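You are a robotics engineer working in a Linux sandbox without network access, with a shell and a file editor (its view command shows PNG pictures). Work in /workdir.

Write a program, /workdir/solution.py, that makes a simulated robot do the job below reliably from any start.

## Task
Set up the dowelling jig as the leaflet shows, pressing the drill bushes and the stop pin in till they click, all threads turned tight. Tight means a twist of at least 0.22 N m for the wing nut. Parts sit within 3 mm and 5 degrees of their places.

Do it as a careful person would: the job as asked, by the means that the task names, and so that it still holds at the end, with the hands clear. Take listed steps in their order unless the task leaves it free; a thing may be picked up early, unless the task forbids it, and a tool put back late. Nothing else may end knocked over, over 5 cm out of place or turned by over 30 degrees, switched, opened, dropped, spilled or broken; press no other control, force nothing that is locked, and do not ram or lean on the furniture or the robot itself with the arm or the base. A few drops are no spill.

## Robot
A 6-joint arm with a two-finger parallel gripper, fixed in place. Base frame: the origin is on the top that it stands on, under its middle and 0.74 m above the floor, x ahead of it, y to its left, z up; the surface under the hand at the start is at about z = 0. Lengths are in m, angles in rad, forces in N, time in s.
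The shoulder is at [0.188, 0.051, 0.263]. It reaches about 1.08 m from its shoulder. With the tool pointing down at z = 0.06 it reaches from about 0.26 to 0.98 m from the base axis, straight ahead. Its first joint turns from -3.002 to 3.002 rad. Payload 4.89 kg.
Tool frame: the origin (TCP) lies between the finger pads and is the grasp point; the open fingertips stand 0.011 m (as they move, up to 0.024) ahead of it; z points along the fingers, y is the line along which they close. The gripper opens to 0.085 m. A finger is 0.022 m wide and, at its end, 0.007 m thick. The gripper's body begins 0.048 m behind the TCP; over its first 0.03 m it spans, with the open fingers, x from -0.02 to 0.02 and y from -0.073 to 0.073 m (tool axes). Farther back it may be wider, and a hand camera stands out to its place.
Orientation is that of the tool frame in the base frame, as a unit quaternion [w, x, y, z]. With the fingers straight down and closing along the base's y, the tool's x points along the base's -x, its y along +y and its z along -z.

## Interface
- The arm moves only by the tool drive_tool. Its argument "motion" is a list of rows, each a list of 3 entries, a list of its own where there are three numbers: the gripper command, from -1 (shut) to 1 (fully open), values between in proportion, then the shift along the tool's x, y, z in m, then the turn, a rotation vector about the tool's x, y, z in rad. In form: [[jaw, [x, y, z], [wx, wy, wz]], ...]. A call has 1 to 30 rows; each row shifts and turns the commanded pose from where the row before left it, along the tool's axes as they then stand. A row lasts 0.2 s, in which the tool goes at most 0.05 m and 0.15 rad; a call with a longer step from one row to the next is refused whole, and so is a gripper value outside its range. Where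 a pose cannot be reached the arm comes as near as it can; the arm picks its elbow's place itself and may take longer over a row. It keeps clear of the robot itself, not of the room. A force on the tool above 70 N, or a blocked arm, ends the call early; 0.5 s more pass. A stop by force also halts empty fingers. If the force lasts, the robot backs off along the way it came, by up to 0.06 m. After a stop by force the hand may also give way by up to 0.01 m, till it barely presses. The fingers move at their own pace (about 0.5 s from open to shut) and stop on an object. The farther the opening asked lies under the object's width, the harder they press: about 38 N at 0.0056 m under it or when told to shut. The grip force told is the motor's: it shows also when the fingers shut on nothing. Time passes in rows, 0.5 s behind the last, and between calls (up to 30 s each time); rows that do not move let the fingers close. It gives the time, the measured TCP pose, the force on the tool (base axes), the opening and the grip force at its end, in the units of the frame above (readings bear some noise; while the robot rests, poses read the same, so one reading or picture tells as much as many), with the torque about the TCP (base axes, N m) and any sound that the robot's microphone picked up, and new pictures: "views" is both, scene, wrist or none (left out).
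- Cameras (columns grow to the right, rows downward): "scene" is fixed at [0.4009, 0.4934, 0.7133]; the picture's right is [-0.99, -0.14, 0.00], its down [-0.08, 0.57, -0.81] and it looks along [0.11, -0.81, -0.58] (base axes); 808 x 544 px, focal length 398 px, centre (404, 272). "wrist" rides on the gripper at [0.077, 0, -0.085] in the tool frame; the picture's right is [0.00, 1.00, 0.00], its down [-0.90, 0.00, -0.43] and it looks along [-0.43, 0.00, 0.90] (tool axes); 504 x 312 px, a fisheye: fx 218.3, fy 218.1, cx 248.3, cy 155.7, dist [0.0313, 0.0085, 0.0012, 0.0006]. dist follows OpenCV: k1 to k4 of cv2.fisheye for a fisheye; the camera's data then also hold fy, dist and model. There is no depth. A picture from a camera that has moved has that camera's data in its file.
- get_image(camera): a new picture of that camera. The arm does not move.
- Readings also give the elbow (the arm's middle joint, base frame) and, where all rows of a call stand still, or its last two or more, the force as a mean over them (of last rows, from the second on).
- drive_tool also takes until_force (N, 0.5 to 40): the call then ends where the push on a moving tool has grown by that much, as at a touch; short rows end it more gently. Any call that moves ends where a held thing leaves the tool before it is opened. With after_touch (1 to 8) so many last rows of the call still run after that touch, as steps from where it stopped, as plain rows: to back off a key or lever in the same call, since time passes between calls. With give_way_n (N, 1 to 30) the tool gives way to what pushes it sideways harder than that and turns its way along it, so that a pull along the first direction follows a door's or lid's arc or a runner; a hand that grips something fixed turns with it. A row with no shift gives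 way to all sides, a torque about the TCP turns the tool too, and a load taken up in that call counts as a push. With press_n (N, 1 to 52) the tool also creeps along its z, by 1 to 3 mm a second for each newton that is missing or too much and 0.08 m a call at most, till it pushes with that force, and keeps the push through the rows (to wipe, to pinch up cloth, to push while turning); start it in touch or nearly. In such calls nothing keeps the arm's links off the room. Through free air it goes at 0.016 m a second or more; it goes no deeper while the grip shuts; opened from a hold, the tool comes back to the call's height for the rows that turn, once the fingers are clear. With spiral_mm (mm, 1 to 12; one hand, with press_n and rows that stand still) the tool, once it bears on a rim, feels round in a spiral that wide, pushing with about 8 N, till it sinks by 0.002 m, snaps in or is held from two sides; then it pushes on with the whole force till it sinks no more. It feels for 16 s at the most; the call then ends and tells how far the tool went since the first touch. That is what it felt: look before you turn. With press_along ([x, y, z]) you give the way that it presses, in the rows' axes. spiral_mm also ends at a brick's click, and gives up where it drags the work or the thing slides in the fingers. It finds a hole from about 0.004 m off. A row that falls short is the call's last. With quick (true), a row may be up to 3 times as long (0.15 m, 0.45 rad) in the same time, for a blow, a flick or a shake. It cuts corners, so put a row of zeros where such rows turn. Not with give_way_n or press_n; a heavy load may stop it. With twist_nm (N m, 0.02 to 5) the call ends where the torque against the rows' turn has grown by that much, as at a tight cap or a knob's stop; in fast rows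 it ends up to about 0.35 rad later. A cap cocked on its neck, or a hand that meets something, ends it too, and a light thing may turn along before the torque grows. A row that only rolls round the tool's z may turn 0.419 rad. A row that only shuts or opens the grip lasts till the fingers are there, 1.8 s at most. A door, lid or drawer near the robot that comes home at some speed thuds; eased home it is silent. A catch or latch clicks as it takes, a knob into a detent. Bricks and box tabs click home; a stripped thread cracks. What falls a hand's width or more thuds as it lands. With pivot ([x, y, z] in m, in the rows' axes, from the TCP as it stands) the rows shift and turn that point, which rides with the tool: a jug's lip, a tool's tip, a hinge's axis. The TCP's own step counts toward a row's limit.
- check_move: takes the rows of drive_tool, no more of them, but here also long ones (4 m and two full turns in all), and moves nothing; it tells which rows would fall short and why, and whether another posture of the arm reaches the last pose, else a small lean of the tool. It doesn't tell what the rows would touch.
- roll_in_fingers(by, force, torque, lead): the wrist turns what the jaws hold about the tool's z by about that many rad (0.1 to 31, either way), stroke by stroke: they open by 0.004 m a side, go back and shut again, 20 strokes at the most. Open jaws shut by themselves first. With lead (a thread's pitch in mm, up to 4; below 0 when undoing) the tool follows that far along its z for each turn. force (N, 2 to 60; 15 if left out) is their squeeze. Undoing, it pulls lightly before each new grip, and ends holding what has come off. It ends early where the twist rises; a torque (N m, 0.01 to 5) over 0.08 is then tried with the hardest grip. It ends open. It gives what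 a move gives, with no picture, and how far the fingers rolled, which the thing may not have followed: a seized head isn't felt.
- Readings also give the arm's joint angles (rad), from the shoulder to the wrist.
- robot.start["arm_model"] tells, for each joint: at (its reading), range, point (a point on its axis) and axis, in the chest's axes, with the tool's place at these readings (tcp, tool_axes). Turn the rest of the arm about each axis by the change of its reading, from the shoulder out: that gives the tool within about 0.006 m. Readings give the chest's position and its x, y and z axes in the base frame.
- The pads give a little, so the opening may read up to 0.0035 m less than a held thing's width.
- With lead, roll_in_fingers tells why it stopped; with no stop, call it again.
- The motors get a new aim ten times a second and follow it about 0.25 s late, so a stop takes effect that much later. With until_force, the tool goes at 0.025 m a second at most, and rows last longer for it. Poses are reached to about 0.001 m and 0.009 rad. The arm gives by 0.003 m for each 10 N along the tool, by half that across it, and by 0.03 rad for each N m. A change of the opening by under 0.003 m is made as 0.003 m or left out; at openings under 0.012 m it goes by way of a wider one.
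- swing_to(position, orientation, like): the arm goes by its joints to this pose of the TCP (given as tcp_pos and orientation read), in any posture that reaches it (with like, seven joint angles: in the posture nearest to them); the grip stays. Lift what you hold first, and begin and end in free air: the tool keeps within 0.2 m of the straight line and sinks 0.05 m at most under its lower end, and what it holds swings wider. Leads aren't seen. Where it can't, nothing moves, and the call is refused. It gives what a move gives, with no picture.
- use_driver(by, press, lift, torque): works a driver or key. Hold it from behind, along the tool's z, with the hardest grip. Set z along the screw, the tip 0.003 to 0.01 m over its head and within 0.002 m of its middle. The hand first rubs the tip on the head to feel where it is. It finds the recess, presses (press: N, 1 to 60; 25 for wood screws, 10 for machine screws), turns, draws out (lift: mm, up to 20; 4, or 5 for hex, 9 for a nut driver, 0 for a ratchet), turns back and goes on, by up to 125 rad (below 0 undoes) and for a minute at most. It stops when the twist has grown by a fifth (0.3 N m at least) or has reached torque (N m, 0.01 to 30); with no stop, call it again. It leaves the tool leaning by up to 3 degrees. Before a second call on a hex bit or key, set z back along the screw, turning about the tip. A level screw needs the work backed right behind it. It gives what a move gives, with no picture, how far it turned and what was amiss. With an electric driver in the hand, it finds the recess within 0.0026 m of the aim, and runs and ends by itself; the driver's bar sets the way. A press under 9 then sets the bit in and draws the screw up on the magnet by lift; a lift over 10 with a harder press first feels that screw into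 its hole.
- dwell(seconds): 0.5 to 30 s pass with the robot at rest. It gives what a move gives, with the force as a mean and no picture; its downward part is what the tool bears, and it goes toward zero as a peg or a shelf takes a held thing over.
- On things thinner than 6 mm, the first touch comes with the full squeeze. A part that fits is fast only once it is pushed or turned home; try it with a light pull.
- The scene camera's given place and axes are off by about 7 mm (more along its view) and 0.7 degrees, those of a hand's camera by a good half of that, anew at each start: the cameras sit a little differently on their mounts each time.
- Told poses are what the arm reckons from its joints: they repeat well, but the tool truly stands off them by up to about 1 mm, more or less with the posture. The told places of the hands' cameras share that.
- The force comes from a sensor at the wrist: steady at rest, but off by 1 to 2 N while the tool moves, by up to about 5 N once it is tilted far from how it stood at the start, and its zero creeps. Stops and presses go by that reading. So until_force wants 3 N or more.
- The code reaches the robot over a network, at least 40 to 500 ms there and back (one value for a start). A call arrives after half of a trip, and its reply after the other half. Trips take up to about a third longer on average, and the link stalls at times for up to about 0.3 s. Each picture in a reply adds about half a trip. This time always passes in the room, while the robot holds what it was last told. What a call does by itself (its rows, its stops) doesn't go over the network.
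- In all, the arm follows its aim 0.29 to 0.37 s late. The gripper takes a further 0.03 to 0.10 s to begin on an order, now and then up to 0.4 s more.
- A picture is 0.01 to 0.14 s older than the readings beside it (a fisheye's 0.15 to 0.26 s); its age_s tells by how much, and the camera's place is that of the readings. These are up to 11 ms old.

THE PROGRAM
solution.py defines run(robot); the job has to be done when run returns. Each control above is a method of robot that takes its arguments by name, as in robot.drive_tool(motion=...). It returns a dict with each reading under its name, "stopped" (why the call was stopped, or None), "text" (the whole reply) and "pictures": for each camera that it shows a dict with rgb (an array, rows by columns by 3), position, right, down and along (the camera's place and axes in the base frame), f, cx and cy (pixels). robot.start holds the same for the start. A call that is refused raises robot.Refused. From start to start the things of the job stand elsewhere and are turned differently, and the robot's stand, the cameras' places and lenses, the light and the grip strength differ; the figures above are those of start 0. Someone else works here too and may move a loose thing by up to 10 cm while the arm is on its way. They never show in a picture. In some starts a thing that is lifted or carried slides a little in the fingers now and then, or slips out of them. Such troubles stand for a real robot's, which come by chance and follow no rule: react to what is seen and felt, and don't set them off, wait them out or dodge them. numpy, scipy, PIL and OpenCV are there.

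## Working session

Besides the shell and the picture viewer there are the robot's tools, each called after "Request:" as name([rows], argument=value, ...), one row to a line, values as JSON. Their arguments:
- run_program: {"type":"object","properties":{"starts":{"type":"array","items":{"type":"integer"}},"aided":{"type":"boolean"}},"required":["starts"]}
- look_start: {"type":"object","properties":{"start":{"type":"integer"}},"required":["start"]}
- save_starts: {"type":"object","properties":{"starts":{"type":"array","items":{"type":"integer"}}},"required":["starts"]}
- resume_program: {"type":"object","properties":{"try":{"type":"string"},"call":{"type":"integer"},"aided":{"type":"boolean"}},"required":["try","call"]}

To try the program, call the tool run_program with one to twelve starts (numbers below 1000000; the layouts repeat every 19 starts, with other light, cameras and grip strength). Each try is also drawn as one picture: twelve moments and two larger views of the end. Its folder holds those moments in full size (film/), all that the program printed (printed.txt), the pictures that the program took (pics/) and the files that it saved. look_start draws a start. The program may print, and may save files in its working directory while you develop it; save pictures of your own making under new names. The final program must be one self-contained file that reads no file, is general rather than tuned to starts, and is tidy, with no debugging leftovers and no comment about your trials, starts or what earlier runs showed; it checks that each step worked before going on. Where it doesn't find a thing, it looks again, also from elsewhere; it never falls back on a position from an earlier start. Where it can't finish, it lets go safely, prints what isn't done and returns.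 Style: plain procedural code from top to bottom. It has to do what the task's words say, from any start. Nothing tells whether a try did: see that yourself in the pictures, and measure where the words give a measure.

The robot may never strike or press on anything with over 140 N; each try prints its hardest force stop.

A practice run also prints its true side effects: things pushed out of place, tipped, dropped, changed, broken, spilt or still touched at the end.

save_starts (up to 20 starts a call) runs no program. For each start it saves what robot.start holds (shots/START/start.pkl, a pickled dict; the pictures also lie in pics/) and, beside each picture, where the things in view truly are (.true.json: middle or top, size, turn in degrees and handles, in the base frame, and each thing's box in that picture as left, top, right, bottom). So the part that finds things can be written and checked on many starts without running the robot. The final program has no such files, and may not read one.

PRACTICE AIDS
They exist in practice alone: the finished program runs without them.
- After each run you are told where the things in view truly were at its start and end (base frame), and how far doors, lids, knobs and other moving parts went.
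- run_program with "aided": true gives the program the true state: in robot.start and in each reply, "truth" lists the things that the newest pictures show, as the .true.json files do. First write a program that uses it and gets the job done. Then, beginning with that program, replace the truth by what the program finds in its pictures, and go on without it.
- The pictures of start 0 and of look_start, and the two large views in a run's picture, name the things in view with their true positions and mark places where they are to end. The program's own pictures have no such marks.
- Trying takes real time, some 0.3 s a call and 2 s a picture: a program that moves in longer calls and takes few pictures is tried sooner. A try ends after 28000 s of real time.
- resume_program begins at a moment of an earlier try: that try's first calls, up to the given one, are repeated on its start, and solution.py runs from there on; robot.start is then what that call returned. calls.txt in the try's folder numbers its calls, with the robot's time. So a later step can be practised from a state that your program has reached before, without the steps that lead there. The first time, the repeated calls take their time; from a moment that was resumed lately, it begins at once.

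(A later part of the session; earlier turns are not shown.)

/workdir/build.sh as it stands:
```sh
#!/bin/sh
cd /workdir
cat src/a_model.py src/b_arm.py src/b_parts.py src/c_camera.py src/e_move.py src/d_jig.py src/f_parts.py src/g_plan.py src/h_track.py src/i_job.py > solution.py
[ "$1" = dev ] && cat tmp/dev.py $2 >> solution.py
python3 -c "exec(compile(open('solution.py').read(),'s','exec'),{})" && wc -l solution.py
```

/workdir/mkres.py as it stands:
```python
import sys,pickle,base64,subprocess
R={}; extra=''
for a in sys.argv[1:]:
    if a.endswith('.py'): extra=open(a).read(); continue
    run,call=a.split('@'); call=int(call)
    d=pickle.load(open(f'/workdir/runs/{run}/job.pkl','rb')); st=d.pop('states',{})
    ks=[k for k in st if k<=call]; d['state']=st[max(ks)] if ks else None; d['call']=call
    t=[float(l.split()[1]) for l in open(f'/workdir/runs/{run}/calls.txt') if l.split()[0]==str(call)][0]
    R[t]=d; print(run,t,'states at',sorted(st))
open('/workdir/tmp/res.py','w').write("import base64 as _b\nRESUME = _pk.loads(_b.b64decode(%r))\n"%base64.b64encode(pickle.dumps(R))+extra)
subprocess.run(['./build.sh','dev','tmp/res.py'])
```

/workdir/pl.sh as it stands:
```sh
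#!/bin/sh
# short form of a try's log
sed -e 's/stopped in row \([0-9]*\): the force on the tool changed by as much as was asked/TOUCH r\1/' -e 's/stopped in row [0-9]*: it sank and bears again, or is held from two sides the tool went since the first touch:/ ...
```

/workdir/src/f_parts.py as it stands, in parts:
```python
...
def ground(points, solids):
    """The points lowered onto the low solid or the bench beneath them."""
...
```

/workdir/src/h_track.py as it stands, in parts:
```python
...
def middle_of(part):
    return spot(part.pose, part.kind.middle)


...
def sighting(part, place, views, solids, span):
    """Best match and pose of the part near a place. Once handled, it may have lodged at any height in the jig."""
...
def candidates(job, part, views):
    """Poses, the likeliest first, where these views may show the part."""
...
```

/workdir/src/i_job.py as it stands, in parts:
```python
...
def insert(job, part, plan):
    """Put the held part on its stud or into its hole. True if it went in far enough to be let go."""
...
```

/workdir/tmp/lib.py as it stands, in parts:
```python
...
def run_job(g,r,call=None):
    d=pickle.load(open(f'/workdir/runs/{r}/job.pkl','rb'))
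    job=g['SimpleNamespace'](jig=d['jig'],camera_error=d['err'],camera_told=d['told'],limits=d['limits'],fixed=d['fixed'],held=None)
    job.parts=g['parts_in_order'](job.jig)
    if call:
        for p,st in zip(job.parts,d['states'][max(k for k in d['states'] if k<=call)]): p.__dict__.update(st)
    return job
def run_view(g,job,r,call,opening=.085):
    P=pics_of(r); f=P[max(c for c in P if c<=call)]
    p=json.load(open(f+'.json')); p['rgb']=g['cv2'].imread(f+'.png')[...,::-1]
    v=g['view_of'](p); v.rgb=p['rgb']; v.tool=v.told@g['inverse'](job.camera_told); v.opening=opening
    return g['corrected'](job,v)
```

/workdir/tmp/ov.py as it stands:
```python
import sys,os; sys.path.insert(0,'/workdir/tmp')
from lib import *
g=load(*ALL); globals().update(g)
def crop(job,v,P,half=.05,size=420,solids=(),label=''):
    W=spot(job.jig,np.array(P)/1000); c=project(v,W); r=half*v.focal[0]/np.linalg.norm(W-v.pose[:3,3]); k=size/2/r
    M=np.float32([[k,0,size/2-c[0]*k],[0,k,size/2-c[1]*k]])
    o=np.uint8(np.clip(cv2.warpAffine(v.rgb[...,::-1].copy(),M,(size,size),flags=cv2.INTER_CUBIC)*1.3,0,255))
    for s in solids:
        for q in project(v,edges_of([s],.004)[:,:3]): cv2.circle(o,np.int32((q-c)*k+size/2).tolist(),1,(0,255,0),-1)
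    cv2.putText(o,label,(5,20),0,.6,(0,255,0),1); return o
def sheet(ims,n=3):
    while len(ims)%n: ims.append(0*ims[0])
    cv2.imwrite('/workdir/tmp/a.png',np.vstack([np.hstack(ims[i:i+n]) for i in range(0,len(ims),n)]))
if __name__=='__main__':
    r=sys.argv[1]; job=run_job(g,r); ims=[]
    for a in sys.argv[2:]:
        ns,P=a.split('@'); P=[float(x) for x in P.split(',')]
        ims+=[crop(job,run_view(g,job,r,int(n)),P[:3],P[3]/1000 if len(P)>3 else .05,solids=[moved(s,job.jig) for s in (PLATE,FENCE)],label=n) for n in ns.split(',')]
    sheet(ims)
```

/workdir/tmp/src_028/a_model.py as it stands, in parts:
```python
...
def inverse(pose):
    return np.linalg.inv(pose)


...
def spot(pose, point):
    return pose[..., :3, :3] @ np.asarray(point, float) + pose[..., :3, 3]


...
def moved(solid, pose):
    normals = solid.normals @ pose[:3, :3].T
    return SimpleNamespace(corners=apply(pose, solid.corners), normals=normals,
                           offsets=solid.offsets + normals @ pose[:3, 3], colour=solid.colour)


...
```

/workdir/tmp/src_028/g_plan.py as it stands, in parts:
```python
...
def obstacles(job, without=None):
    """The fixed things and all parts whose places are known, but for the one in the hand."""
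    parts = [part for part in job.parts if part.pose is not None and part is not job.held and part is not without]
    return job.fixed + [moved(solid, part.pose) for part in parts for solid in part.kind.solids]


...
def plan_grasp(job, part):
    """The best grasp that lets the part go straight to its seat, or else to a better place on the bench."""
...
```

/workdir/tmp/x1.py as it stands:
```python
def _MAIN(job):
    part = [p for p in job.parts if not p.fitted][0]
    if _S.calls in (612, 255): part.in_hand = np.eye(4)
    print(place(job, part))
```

```bash
cd /workdir && for r in 029_start1149 030_start1151 031_start1151 032_start1156; do echo == $r; ./pl.sh $r 160; done; ls runs/032_start1156/film
```

```text
== 029_start1149
 190   267s   inspect wing nut 0.60 n2 J[-40.4 104.4   9. ] tilt 90 | err [ 0.2 -0.2  0. ] tt 90 dyaw 0.6
 190   267s  plan_grasp wing nut direct False hold 4 tilt 8/84 open 12  
 201   284s  pick wing nut True J[-40.3 104.1  69.6] tilt 90 | err [ 0.1  0.1 -0.4] tt 90 dyaw 0.6 sc 0.58
 209   296s   carried True J[  -0.6 -230.5   74.3] tilt 30 | err [ 0.2 -0.1 -0.7] tt 30 dyaw 0.2
 211   297s   . {uf: 4} z 30.6 F [1.2, 1.1, -0.6] Tz 0.3 w 11.5 q 2.58 TOUCH r12
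 214   305s  set_down wing nut None J[   0.5 -230.7   13.5] tilt 30 | err [-6.9  3.1  2.5] tt 0 dyaw 4.2 
 224   316s   inspect wing nut 0.51 n2 J[  -6.5 -227.1   11. ] tilt 0 | err [ 0.1 -0.5  0. ] tt 0 dyaw -0.3
 224   316s  plan_grasp wing nut direct True hold 0 tilt 0/0 open 12  
 235   335s  pick wing nut True J[  -6.4 -227.2   71.3] tilt 0 | err [ 0.  -0.4  0.3] tt 0 dyaw -0.4 sc 0.5
 240   342s   carried True J[-110.    23.9  105.2] tilt 0 | err [ 0.3 -0.1  0.2] tt 0 dyaw -0.3
 242   343s   . {uf: 5} z 96.1 F [0.1, 0.1, 0.2] Tz -0.01 w 41.6 q 0.55 TOUCH r9
 242   345s  insert wing nut True J[-109.7   23.3   82.4] tilt 0 | err [-0.  -0.5  0.4] tt 0 dyaw -0.3 
 252   357s  measure_on_seat wing nut True J[-109.6   23.2   83. ] tilt 0 | err [-0.2 -0.4  1. ] tt 0 dyaw -1.2 sc 0.3
== 030_start1151
 196   283s   inspect wing nut 0.58 n2 J[ 22.3 108.1   9. ] tilt 90 | err [-0.1  0.8  0. ] tt 90 dyaw 1.0
 196   283s  plan_grasp wing nut direct False hold 4 tilt 8/84 open 12  
 207   300s  pick wing nut True J[ 22.6 107.9  69. ] tilt 90 | err [-0.4  1.   0. ] tt 90 dyaw -0.4 sc 0.58
 214   310s   carried True J[   0.3 -169.9   74. ] tilt 30 | err [ 0.3  0.9 -0. ] tt 27 dyaw -2.1
 216   311s   . {uf: 4} z 31.1 F [-1.0, -1.4, -0.9] Tz -0.16 w 11.7 q 1.97 TOUCH r12
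 219   319s  set_down wing nut None J[  -0.4 -169.9   13.7] tilt 30 | err [-5.  -3.1  2.7] tt 0 dyaw 1.9 
 229   329s   inspect wing nut 0.50 n2 J[  -4.8 -173.8   11. ] tilt 0 | err [-0.6  0.8  0. ] tt 0 dyaw 0.5
 229   329s  plan_grasp wing nut direct True hold 0 tilt 0/0 open 12  
 240   351s  pick wing nut True J[  -4.7 -173.9   71.3] tilt 0 | err [-0.8  0.9  0.3] tt 0 dyaw 0.5 sc 0.52
 245   357s   carried True J[-110.1   24.2  104.4] tilt 0 | err [-0.2  0.5 -0.6] tt 0 dyaw 0.5
 247   358s   . {uf: 5} z 96.4 F [0.3, -0.5, 0.5] Tz 0.02 w 41.7 q -0.89 TOUCH r9
 247   361s  insert wing nut True J[-110.    25.    82.5] tilt 0 | err [-0.3  0.7  0.5] tt 0 dyaw 0.5 
 257   372s  measure_on_seat wing nut True J[-109.6   24.4   82.7] tilt 0 | err [-0.7  1.2  0.7] tt 0 dyaw 0.7 sc 0.2
== 031_start1151
 266   385s   inspect wing nut 0.00 n0 no pose
 281   397s   candidates wing nut 2  
 296   425s   inspect wing nut 0.40 n3 J[ -30.5 -255.5    7.5] tilt 123 | err [-1.5  0.7 -0.5] tt 122 dyaw -0.2
 296   425s  plan_grasp wing nut direct False hold 0 tilt 33/90 open 12  
 305   435s   . {uf: 5} z 22.2 F [0.3, -0.1, 0.8] Tz 0.0 w 53.8 q 2.07 TOUCH r19
 308   444s  pick wing nut True J[ -30.9 -255.1   67.2] tilt 123 | err [-0.   0.3 -0.8] tt 122 dyaw -0.2 sc 0.47
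 313   451s   carried True J[  -0.  -169.3   73.6] tilt 30 | err [-0.4  0.3 -0.4] tt 30 dyaw -0.3
 315   452s   . {uf: 4} z 22.1 F [-0.4, -1.4, -0.8] Tz -0.17 w 42.1 q -0.40 TOUCH r12
 318   459s  set_down wing nut None J[  -0.5 -169.3   14.3] tilt 30 | err [-9.9 -5.7  3.3] tt 0 dyaw -0.3 
 328   470s   inspect wing nut 0.52 n2 J[  -9.7 -175.5   11. ] tilt 0 | err [-0.8  0.6  0. ] tt 0 dyaw 0.4
 328   470s  plan_grasp wing nut direct True hold 0 tilt 0/0 open 12  
 339   487s  pick wing nut True J[ -10.2 -175.4   71.1] tilt 0 | err [-0.3  0.5  0.1] tt 0 dyaw 0.3 sc 0.54
 344   493s   carried True J[-110.    24.5  104.9] tilt 0 | err [-0.2  0.2  0.9] tt 0 dyaw 0.4
 346   494s   . {uf: 5} z 98.2 F [0.5, 0.2, 1.3] Tz 0.01 w 42.1 q -0.89 TOUCH r9
 346   496s  insert wing nut True J[-110.2   24.9   84.1] tilt 0 | err [-0.   0.8  2.1] tt 0 dyaw 0.4 
 356   507s  measure_on_seat wing nut True J[-109.9   24.5   82.7] tilt 0 | err [-0.4  1.1  0.7] tt 0 dyaw 0.9 sc 0.19
== 032_start1156
 628  1156s   inspect yellow bush 0.00 n0 no pose
 643  1173s   candidates yellow bush 1  
 658  1197s   inspect yellow bush 0.26 n3 J[ 2.3 23.  60.3] tilt 0 | err [79.3 31.8 12.3] tt 90
 694  1238s   CHK would fall short: row 4, 5, 6, 7, 8, 9, 10, 11, 12, 13, 14, 15, 16, 17 (row 4: the arm would meet the robot's 
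 702  1253s   candidates yellow bush 0  
 778  1359s   candidates yellow bush 0  
 778  1359s  locate yellow bush False no pose 
00_0s.png
01_43s.png
02_89s.png
03_159s.png
04_225s.png
05_319s.png
06_492s.png
07_686s.png
08_847s.png
09_989s.png
10_1219s.png
11_1360s.png
```

View /workdir/runs/032_start1156/film.png

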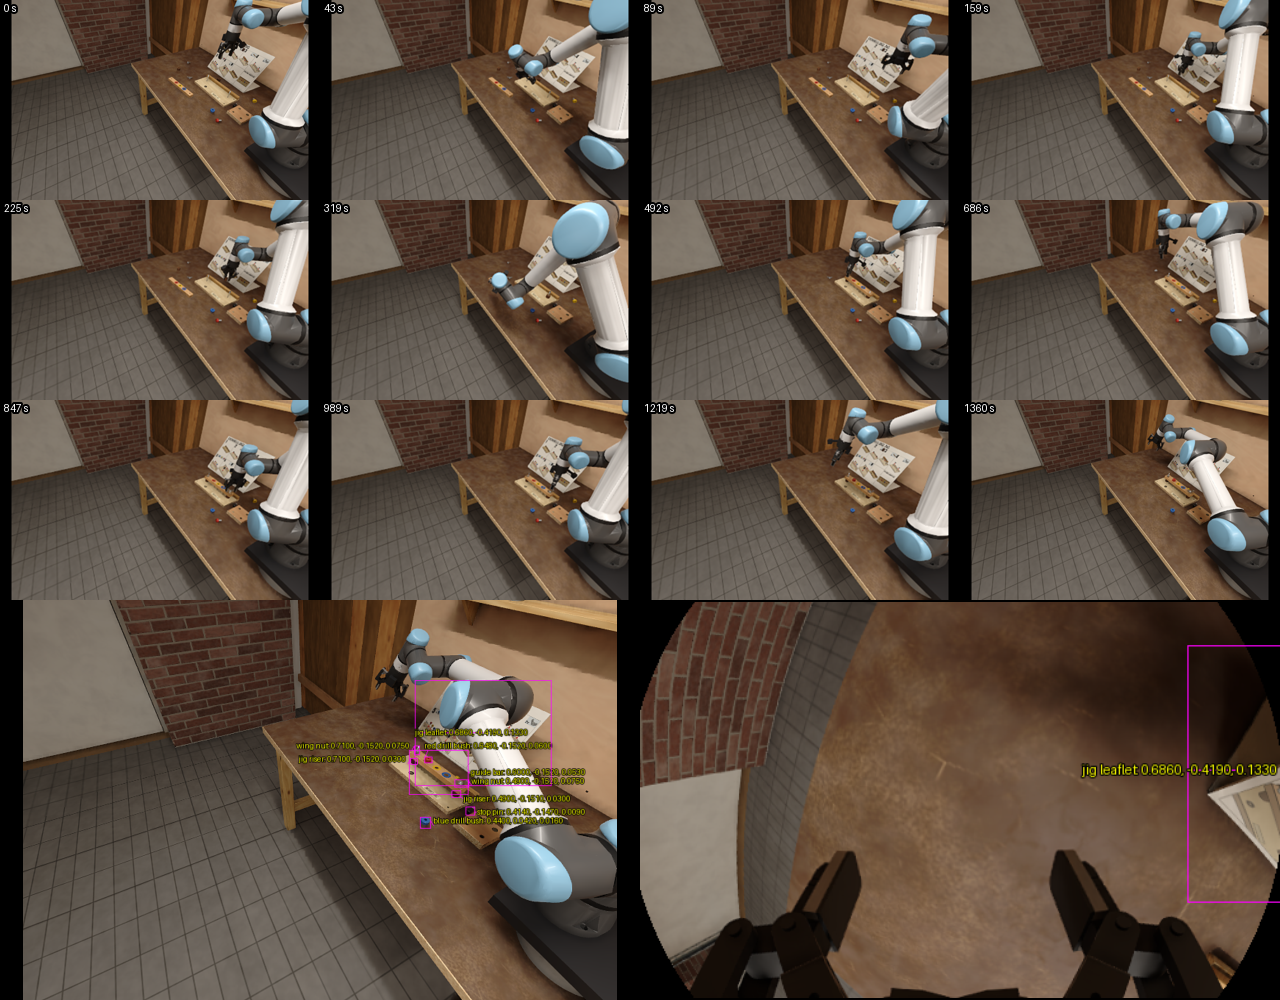

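```bash
cd /workdir && cat > tmp/t_l.py <<'E'
import sys; sys.path.insert(0,'tmp')
from ov import *
np.set_printoptions(precision=2,suppress=True,linewidth=200)
r='028_start1156'; job=run_job(g,r,612); part=job.parts[6]; part.in_hand=np.eye(4); solids=obstacles(job,part)
place=ground(middle_of(part),solids); ims=[]
def J(p): return spot(inverse(job.jig),spot(p,part.kind.middle))*1000, np.degrees(np.arccos(p[2,2]))
for calls in ([617],[617,622],[617,622,627]):
    views=[run_view(g,job,r,c) for c in calls]; t=time.time()
    s,p=sighting(part,place,views,solids,.012); print(calls,s,p is not None and J(p),time.time()-t)
ims+=[crop(job,v,(76,55,48),.04,400,[moved(x,p) for x in part.kind.solids]) for v in views]
part.pose=p; pl=plan_grasp(job,part); print(pl and (pl.direct,[h is pl.hold for h in part.kind.holds].index(True),pl.opening-pl.hold.width, inverse(job.jig)@p@pl.spin@pl.grip))
part.pose=None; t=time.time()
views=[run_view(g,job,r,c) for c in (632,637,642)]
print([J(p) for p in candidates(job,part,views)],time.time()-t)
sheet(ims)
E
python3 tmp/t_l.py; sed -n 52,64p runs/028_start1151/log.txt | cut -c1-170
```

```text
[617] 0.48752757443368006 (array([84.98, 58.21, 67.58]), np.float64(87.12631504731416)) 1.5733273029327393
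[617, 622] 0.4070944818030445 (array([83.59, 53.87, 53.13]), np.float64(82.53001797469516)) 3.3426079750061035
[617, 622, 627] 0.3683221411757826 (array([81.08, 53.79, 48.88]), np.float64(85.07307534062535)) 4.969475269317627
(False, 4, np.float64(0.0049999999999999975), array([[ 0.1 , -0.99, -0.09,  0.08],
       [-0.99, -0.1 , -0.01,  0.06],
       [-0.  ,  0.09, -1.  ,  0.06],
       [ 0.  ,  0.  ,  0.  ,  1.  ]]))
[(array([82.24, 53.05, 48.87]), np.float64(95.68230536161303)), (array([ 1.77, 25.02, 60.28]), np.float64(1.2074182697257333e-06))] 19.549697399139404
 249   365s    carried True J[-110.6   24.2  104.6] tilt 0 | err [0.4 0.5 0.6] true tilt 3 dyaw 18.3
 251   366s    . {'until_force': 5} z 101.5 F [1.2, 1.1, 0.8] Tz -0.13 w 41.0 q -0.09 stopped in row 7: the force on the tool changed by as much as was asked
 252   368s    . {'press_n': 8} z 99.6 F [0.9, 4.8, 0.3] Tz -0.67 w 19.9 q -0.08 stopped in row 3: the held thing left the tool
 252   369s   insert wing nut False J[-110.3   23.2   87.2] tilt 0 | err [0.1 2.4 5.2] true tilt 0 dyaw -61.2 
 270   391s    inspect wing nut 0.00 n0 no pose
 285   405s    candidates wing nut 2  
 295   429s    inspect wing nut 0.00 n0 no pose
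 305   442s    inspect wing nut 0.00 n0 no pose
 345   485s    candidates wing nut 0  
 420   576s    candidates wing nut 1  
 435   616s    inspect wing nut 0.25 n3 J[49.2 18.8 72.8] tilt 90 | err [-159.5    5.9   -9.2] true tilt 0 dyaw 58.1
 435   616s   locate wing nut False no pose 
 435   616s  fit wing nut False no pose 
```

View /workdir/tmp/a.png

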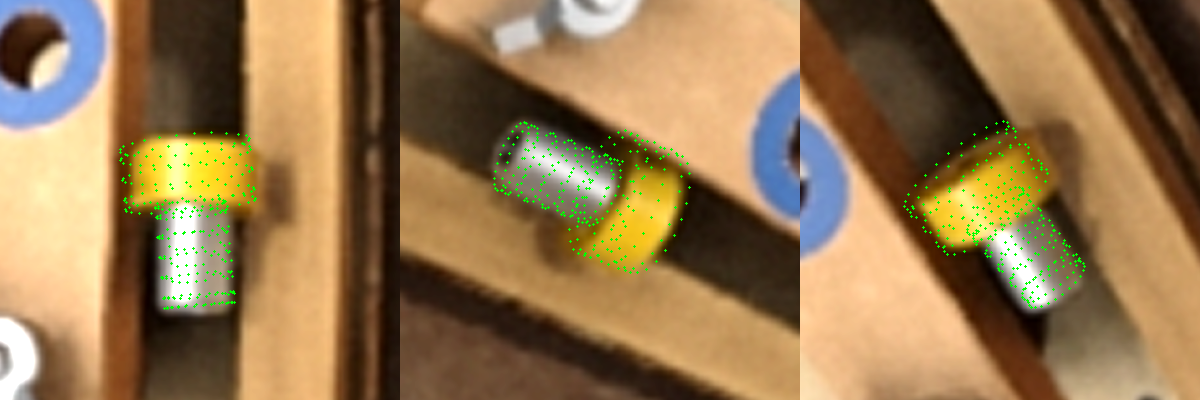

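```bash
cd /workdir && sed -i 's/(612, 255)/(613, 256)/' tmp/x1.py && python3 mkres.py 028_start1149@179 028_start1151@185 028_start1156@612 028_start1151@255 028_start1158@189 tmp/x1.py
```

```text
1737 solution.py
028_start1149 254.7 states at [79, 113, 146, 179, 203, 226, 250, 303, 357, 380, 428, 476, 524]
028_start1151 272.0 states at [79, 115, 150, 185, 219, 255]
028_start1156 1129.9 states at [78, 101, 150, 188, 223, 327, 356, 413, 542, 584, 612, 800]
028_start1151 373.6 states at [79, 115, 150, 185, 219, 255]
028_start1158 277.9 states at [83, 118, 153, 189, 222, 259, 370, 403, 524, 567, 602, 645, 691, 722]
```

Request:
resume_program(try="028_start1156", call=612, aided=true)

```text
start 1156: the program ran to its end; ended at 1408 s after 145 calls; force stops 0; side effects: none; picture: runs/033_start1156/film.png
truly, at the start (base frame, m): jig riser middle [0.686, -0.264, 0.012], turned -54.0 degrees; jig riser middle [0.981, -0.057, 0.012], turned 129.0 degrees; guide bar middle [0.757, 0.079, 0.011], turned -174.0 degrees; red drill bush middle [0.367, 0.054, 0.012], turned -116.0 degrees; yellow drill bush middle [0.383, -0.303, 0.013], turned -37.0 degrees; blue drill bush middle [0.44, 0.042, 0.016], turned -61.0 degrees; stop pin middle [0.414, -0.147, 0.009], turned -77.0 degrees; wing nut middle [1.036, -0.21, 0.009], turned -72.0 degrees; wing nut middle [0.827, -0.068, 0.009], turned 54.0 degrees; jig leaflet middle [0.686, -0.419, 0.133], turned 177.0 degrees
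truly, at the end (base frame, m): jig riser middle [0.71, -0.152, 0.03], turned -19.0 degrees; jig riser middle [0.49, -0.151, 0.03], turned 96.0 degrees; guide bar middle [0.6, -0.152, 0.053], turned 180.0 degrees; red drill bush middle [0.648, -0.152, 0.06], turned 120.0 degrees; yellow drill bush middle [0.6, -0.152, 0.062], turned -27.0 degrees; blue drill bush middle [0.44, 0.042, 0.016], turned -61.0 degrees; wing nut middle [0.71, -0.152, 0.075], turned -55.0 degrees; wing nut middle [0.49, -0.152, 0.075], turned 50.0 degrees; jig leaflet middle [0.686, -0.419, 0.133], turned 177.0 degrees
True
real 243 s
```

Request:
resume_program(try="028_start1158", call=189, aided=true)

```text
start 1158: the program ran to its end; ended at 439 s after 111 calls; force stops 0; side effects: none; picture: runs/034_start1158/film.png
truly, at the start (base frame, m): jig riser middle [0.656, -0.112, 0.012], turned -81.0 degrees; jig riser middle [0.783, -0.124, 0.012], turned -12.0 degrees; guide bar middle [0.545, 0.026, 0.011], turned 93.0 degrees; red drill bush middle [0.476, -0.067, 0.012], turned -93.0 degrees; yellow drill bush middle [0.4, -0.363, 0.013], turned -57.0 degrees; blue drill bush middle [0.34, -0.422, 0.016], turned -91.0 degrees; stop pin middle [0.404, -0.064, 0.009], turned 33.0 degrees; wing nut middle [0.798, -0.291, 0.009], turned -92.0 degrees; wing nut middle [0.661, -0.332, 0.009], turned 160.0 degrees; jig leaflet middle [0.599, -0.52, 0.133], turned 173.0 degrees
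truly, at the end (base frame, m): jig riser middle [0.661, -0.252, 0.03], turned -99.0 degrees; jig riser middle [0.44, -0.251, 0.03], turned -45.0 degrees; guide bar middle [0.551, -0.252, 0.053], turned -180.0 degrees; red drill bush middle [0.476, -0.067, 0.012], turned -93.0 degrees; yellow drill bush middle [0.4, -0.363, 0.013], turned -57.0 degrees; blue drill bush middle [0.34, -0.422, 0.016], turned -91.0 degrees; stop pin middle [0.404, -0.064, 0.009], turned 33.0 degrees; wing nut middle [0.798, -0.291, 0.009], turned -92.0 degrees; wing nut middle [0.66, -0.252, 0.082], turned 75.0 degrees; jig leaflet middle [0.599, -0.52, 0.133], turned 173.0 degrees
True
real 271 s
```

```bash
cd /workdir && for r in 033_start1156 034_start1158; do echo == $r; ./pl.sh $r 160; done
```

```text
== 033_start1156
 628  1160s   inspect yellow bush 0.37 n3 J[80.8 53.6 48.8] tilt 83 | err [0.9 1.2 0.8] tt 90
 628  1160s  plan_grasp yellow bush direct False hold 3 tilt 4/79 open 5  
 639  1210s  pick yellow bush True J[ 82.1  52.9 109.5] tilt 83 | err [0.5 1.9 0.5] tt 89 sc 0.41
 644  1218s   carried True J[  -0.2 -230.    73. ] tilt 90 | err [-1.6 -1.2  2. ] tt 89
 646  1220s   . {uf: 4} z 31.8 F [1.0, -1.1, 1.4] Tz -0.04 w 32.0 q 1.61 TOUCH r12
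 649  1228s  set_down yellow bush None J[   0.1 -230.2   14.2] tilt 90 | err [-1.9 -1.   1.2] tt 90 
 659  1240s   inspect yellow bush 0.54 n2 J[  -1.  -231.6   13. ] tilt 90 | err [-0.7  0.5  0. ] tt 90
 659  1240s  plan_grasp yellow bush direct True hold 0 tilt 30/60 open 12  
 670  1261s   . {} z 90.1 F [-0.6, 0.5, -1.4] Tz 0.01 w 0.0 q -0.11 stopped in row 3: the held thing left the tool
 670  1262s  pick yellow bush False J[  -0.9 -231.8   72.6] tilt 90 | err [-53.9   0.7  56.6] tt 180 sc 0.55
 678  1272s   inspect yellow bush 0.00 n0 no pose
 693  1287s   candidates yellow bush 5  
 703  1314s   inspect yellow bush 0.37 n2 J[ -54.8 -231.4   16. ] tilt 180 | err [0.1 0.3 0. ] tt 180
 703  1314s  plan_grasp yellow bush direct False hold 0 tilt 60/120 open 12  
 714  1336s  pick yellow bush True J[ -55.1 -231.2   76.1] tilt 180 | err [-0.6  0.2  0.1] tt 180 sc 0.44
 719  1343s   carried True J[ -30.1 -230.5   72.8] tilt 90 | err [ 0.3  0.3 -0.2] tt 90
 721  1345s   . {uf: 4} z 26.5 F [0.1, -0.5, 1.4] Tz -0.03 w 26.0 q 2.29 TOUCH r12
 724  1354s  set_down yellow bush None J[ -30.  -229.8   12.9] tilt 90 | err [ 1.2 -0.4 -0.1] tt 90 
 734  1367s   inspect yellow bush 0.54 n2 J[ -28.2 -230.2   13. ] tilt 90 | err [-0.6  0.1  0. ] tt 90
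 734  1367s  plan_grasp yellow bush direct True hold 0 tilt 30/60 open 12  
 745  1387s  pick yellow bush True J[ -28.  -230.1   73. ] tilt 90 | err [-0.7 -1.  -0. ] tt 90 sc 0.55
 752  1397s   carried True J[ 0.  23.7 95.8] tilt 0 | err [-0.4  0.1  0.8] tt 0
 754  1402s  insert yellow bush True J[-0.1 23.8 69.9] tilt 0 | err [-0.3  0.   0.9] tt 0 
== 034_start1158
 200   291s   inspect wing nut 0.60 n2 J[-111.4  103.4    9. ] tilt 90 | err [0.9 0.7 0. ] tt 90 dyaw 0.0
 200   291s  plan_grasp wing nut direct False hold 6 tilt 0/90 open 12  
 214   317s  pick wing nut True J[-110.9  103.5   68.6] tilt 90 | err [ 0.3 -0.4 -0.4] tt 90 dyaw -0.4 sc 0.6
 221   327s   carried True J[ -89.6 -199.7   69. ] tilt 90 | err [ 0.1 -0.2  0. ] tt 91 dyaw -0.9
 223   328s   . {uf: 4} z 26.2 F [0.2, -0.1, 0.2] Tz 0.01 w 42.4 q -2.24 TOUCH r12
 226   336s  set_down wing nut None J[ -90.  -199.8    8.9] tilt 90 | err [-2.5  0.9 -0.1] tt 90 dyaw -0.9 
 241   351s   inspect wing nut 0.53 n3 J[ -92.5 -199.2    9. ] tilt 90 | err [-0.   0.3 -0. ] tt 90 dyaw -3.2
 241   351s  plan_grasp wing nut direct False hold 4 tilt 23/67 open 12  
 252   369s  pick wing nut True J[ -91.5 -199.    68.6] tilt 90 | err [-0.  -0.9  0.6] tt 90 dyaw -3.4 sc 0.58
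 257   375s   carried True J[ -90.5 -200.    74.3] tilt 23 | err [ 0.   0.1 -0.7] tt 25 dyaw 4.1
 262   384s  set_down wing nut None J[ -90.2 -200.    12.9] tilt 23 | err [7.7 1.1 1.9] tt 0 dyaw 2.1 
 272   395s   inspect wing nut 0.56 n2 J[ -82.5 -198.8   11. ] tilt 0 | err [-0.  -0.2  0. ] tt 0 dyaw -0.2
 272   395s  plan_grasp wing nut direct True hold 0 tilt 0/0 open 12  
 283   416s  pick wing nut True J[ -81.7 -198.9   70.9] tilt 0 | err [ 0.2 -0.  -0.1] tt 0 dyaw 0.1 sc 0.57
 288   422s   carried True J[-110.1   24.3  105.1] tilt 0 | err [ 0.3 -0.1  0.1] tt 0 dyaw 0.1
 290   423s   . {uf: 5} z 101.0 F [0.6, 0.1, 1.0] Tz 0.0 w 42.1 q -0.34 TOUCH r9
 290   426s  insert wing nut True J[-109.7   24.1   82.6] tilt 0 | err [-0.1  0.   0.6] tt 0 dyaw 0.1 
 300   439s  measure_on_seat wing nut True J[-109.7   24.2   82.9] tilt 0 | err [-0.1 -0.1  0.9] tt 0 dyaw 0.3 sc 0.2
```

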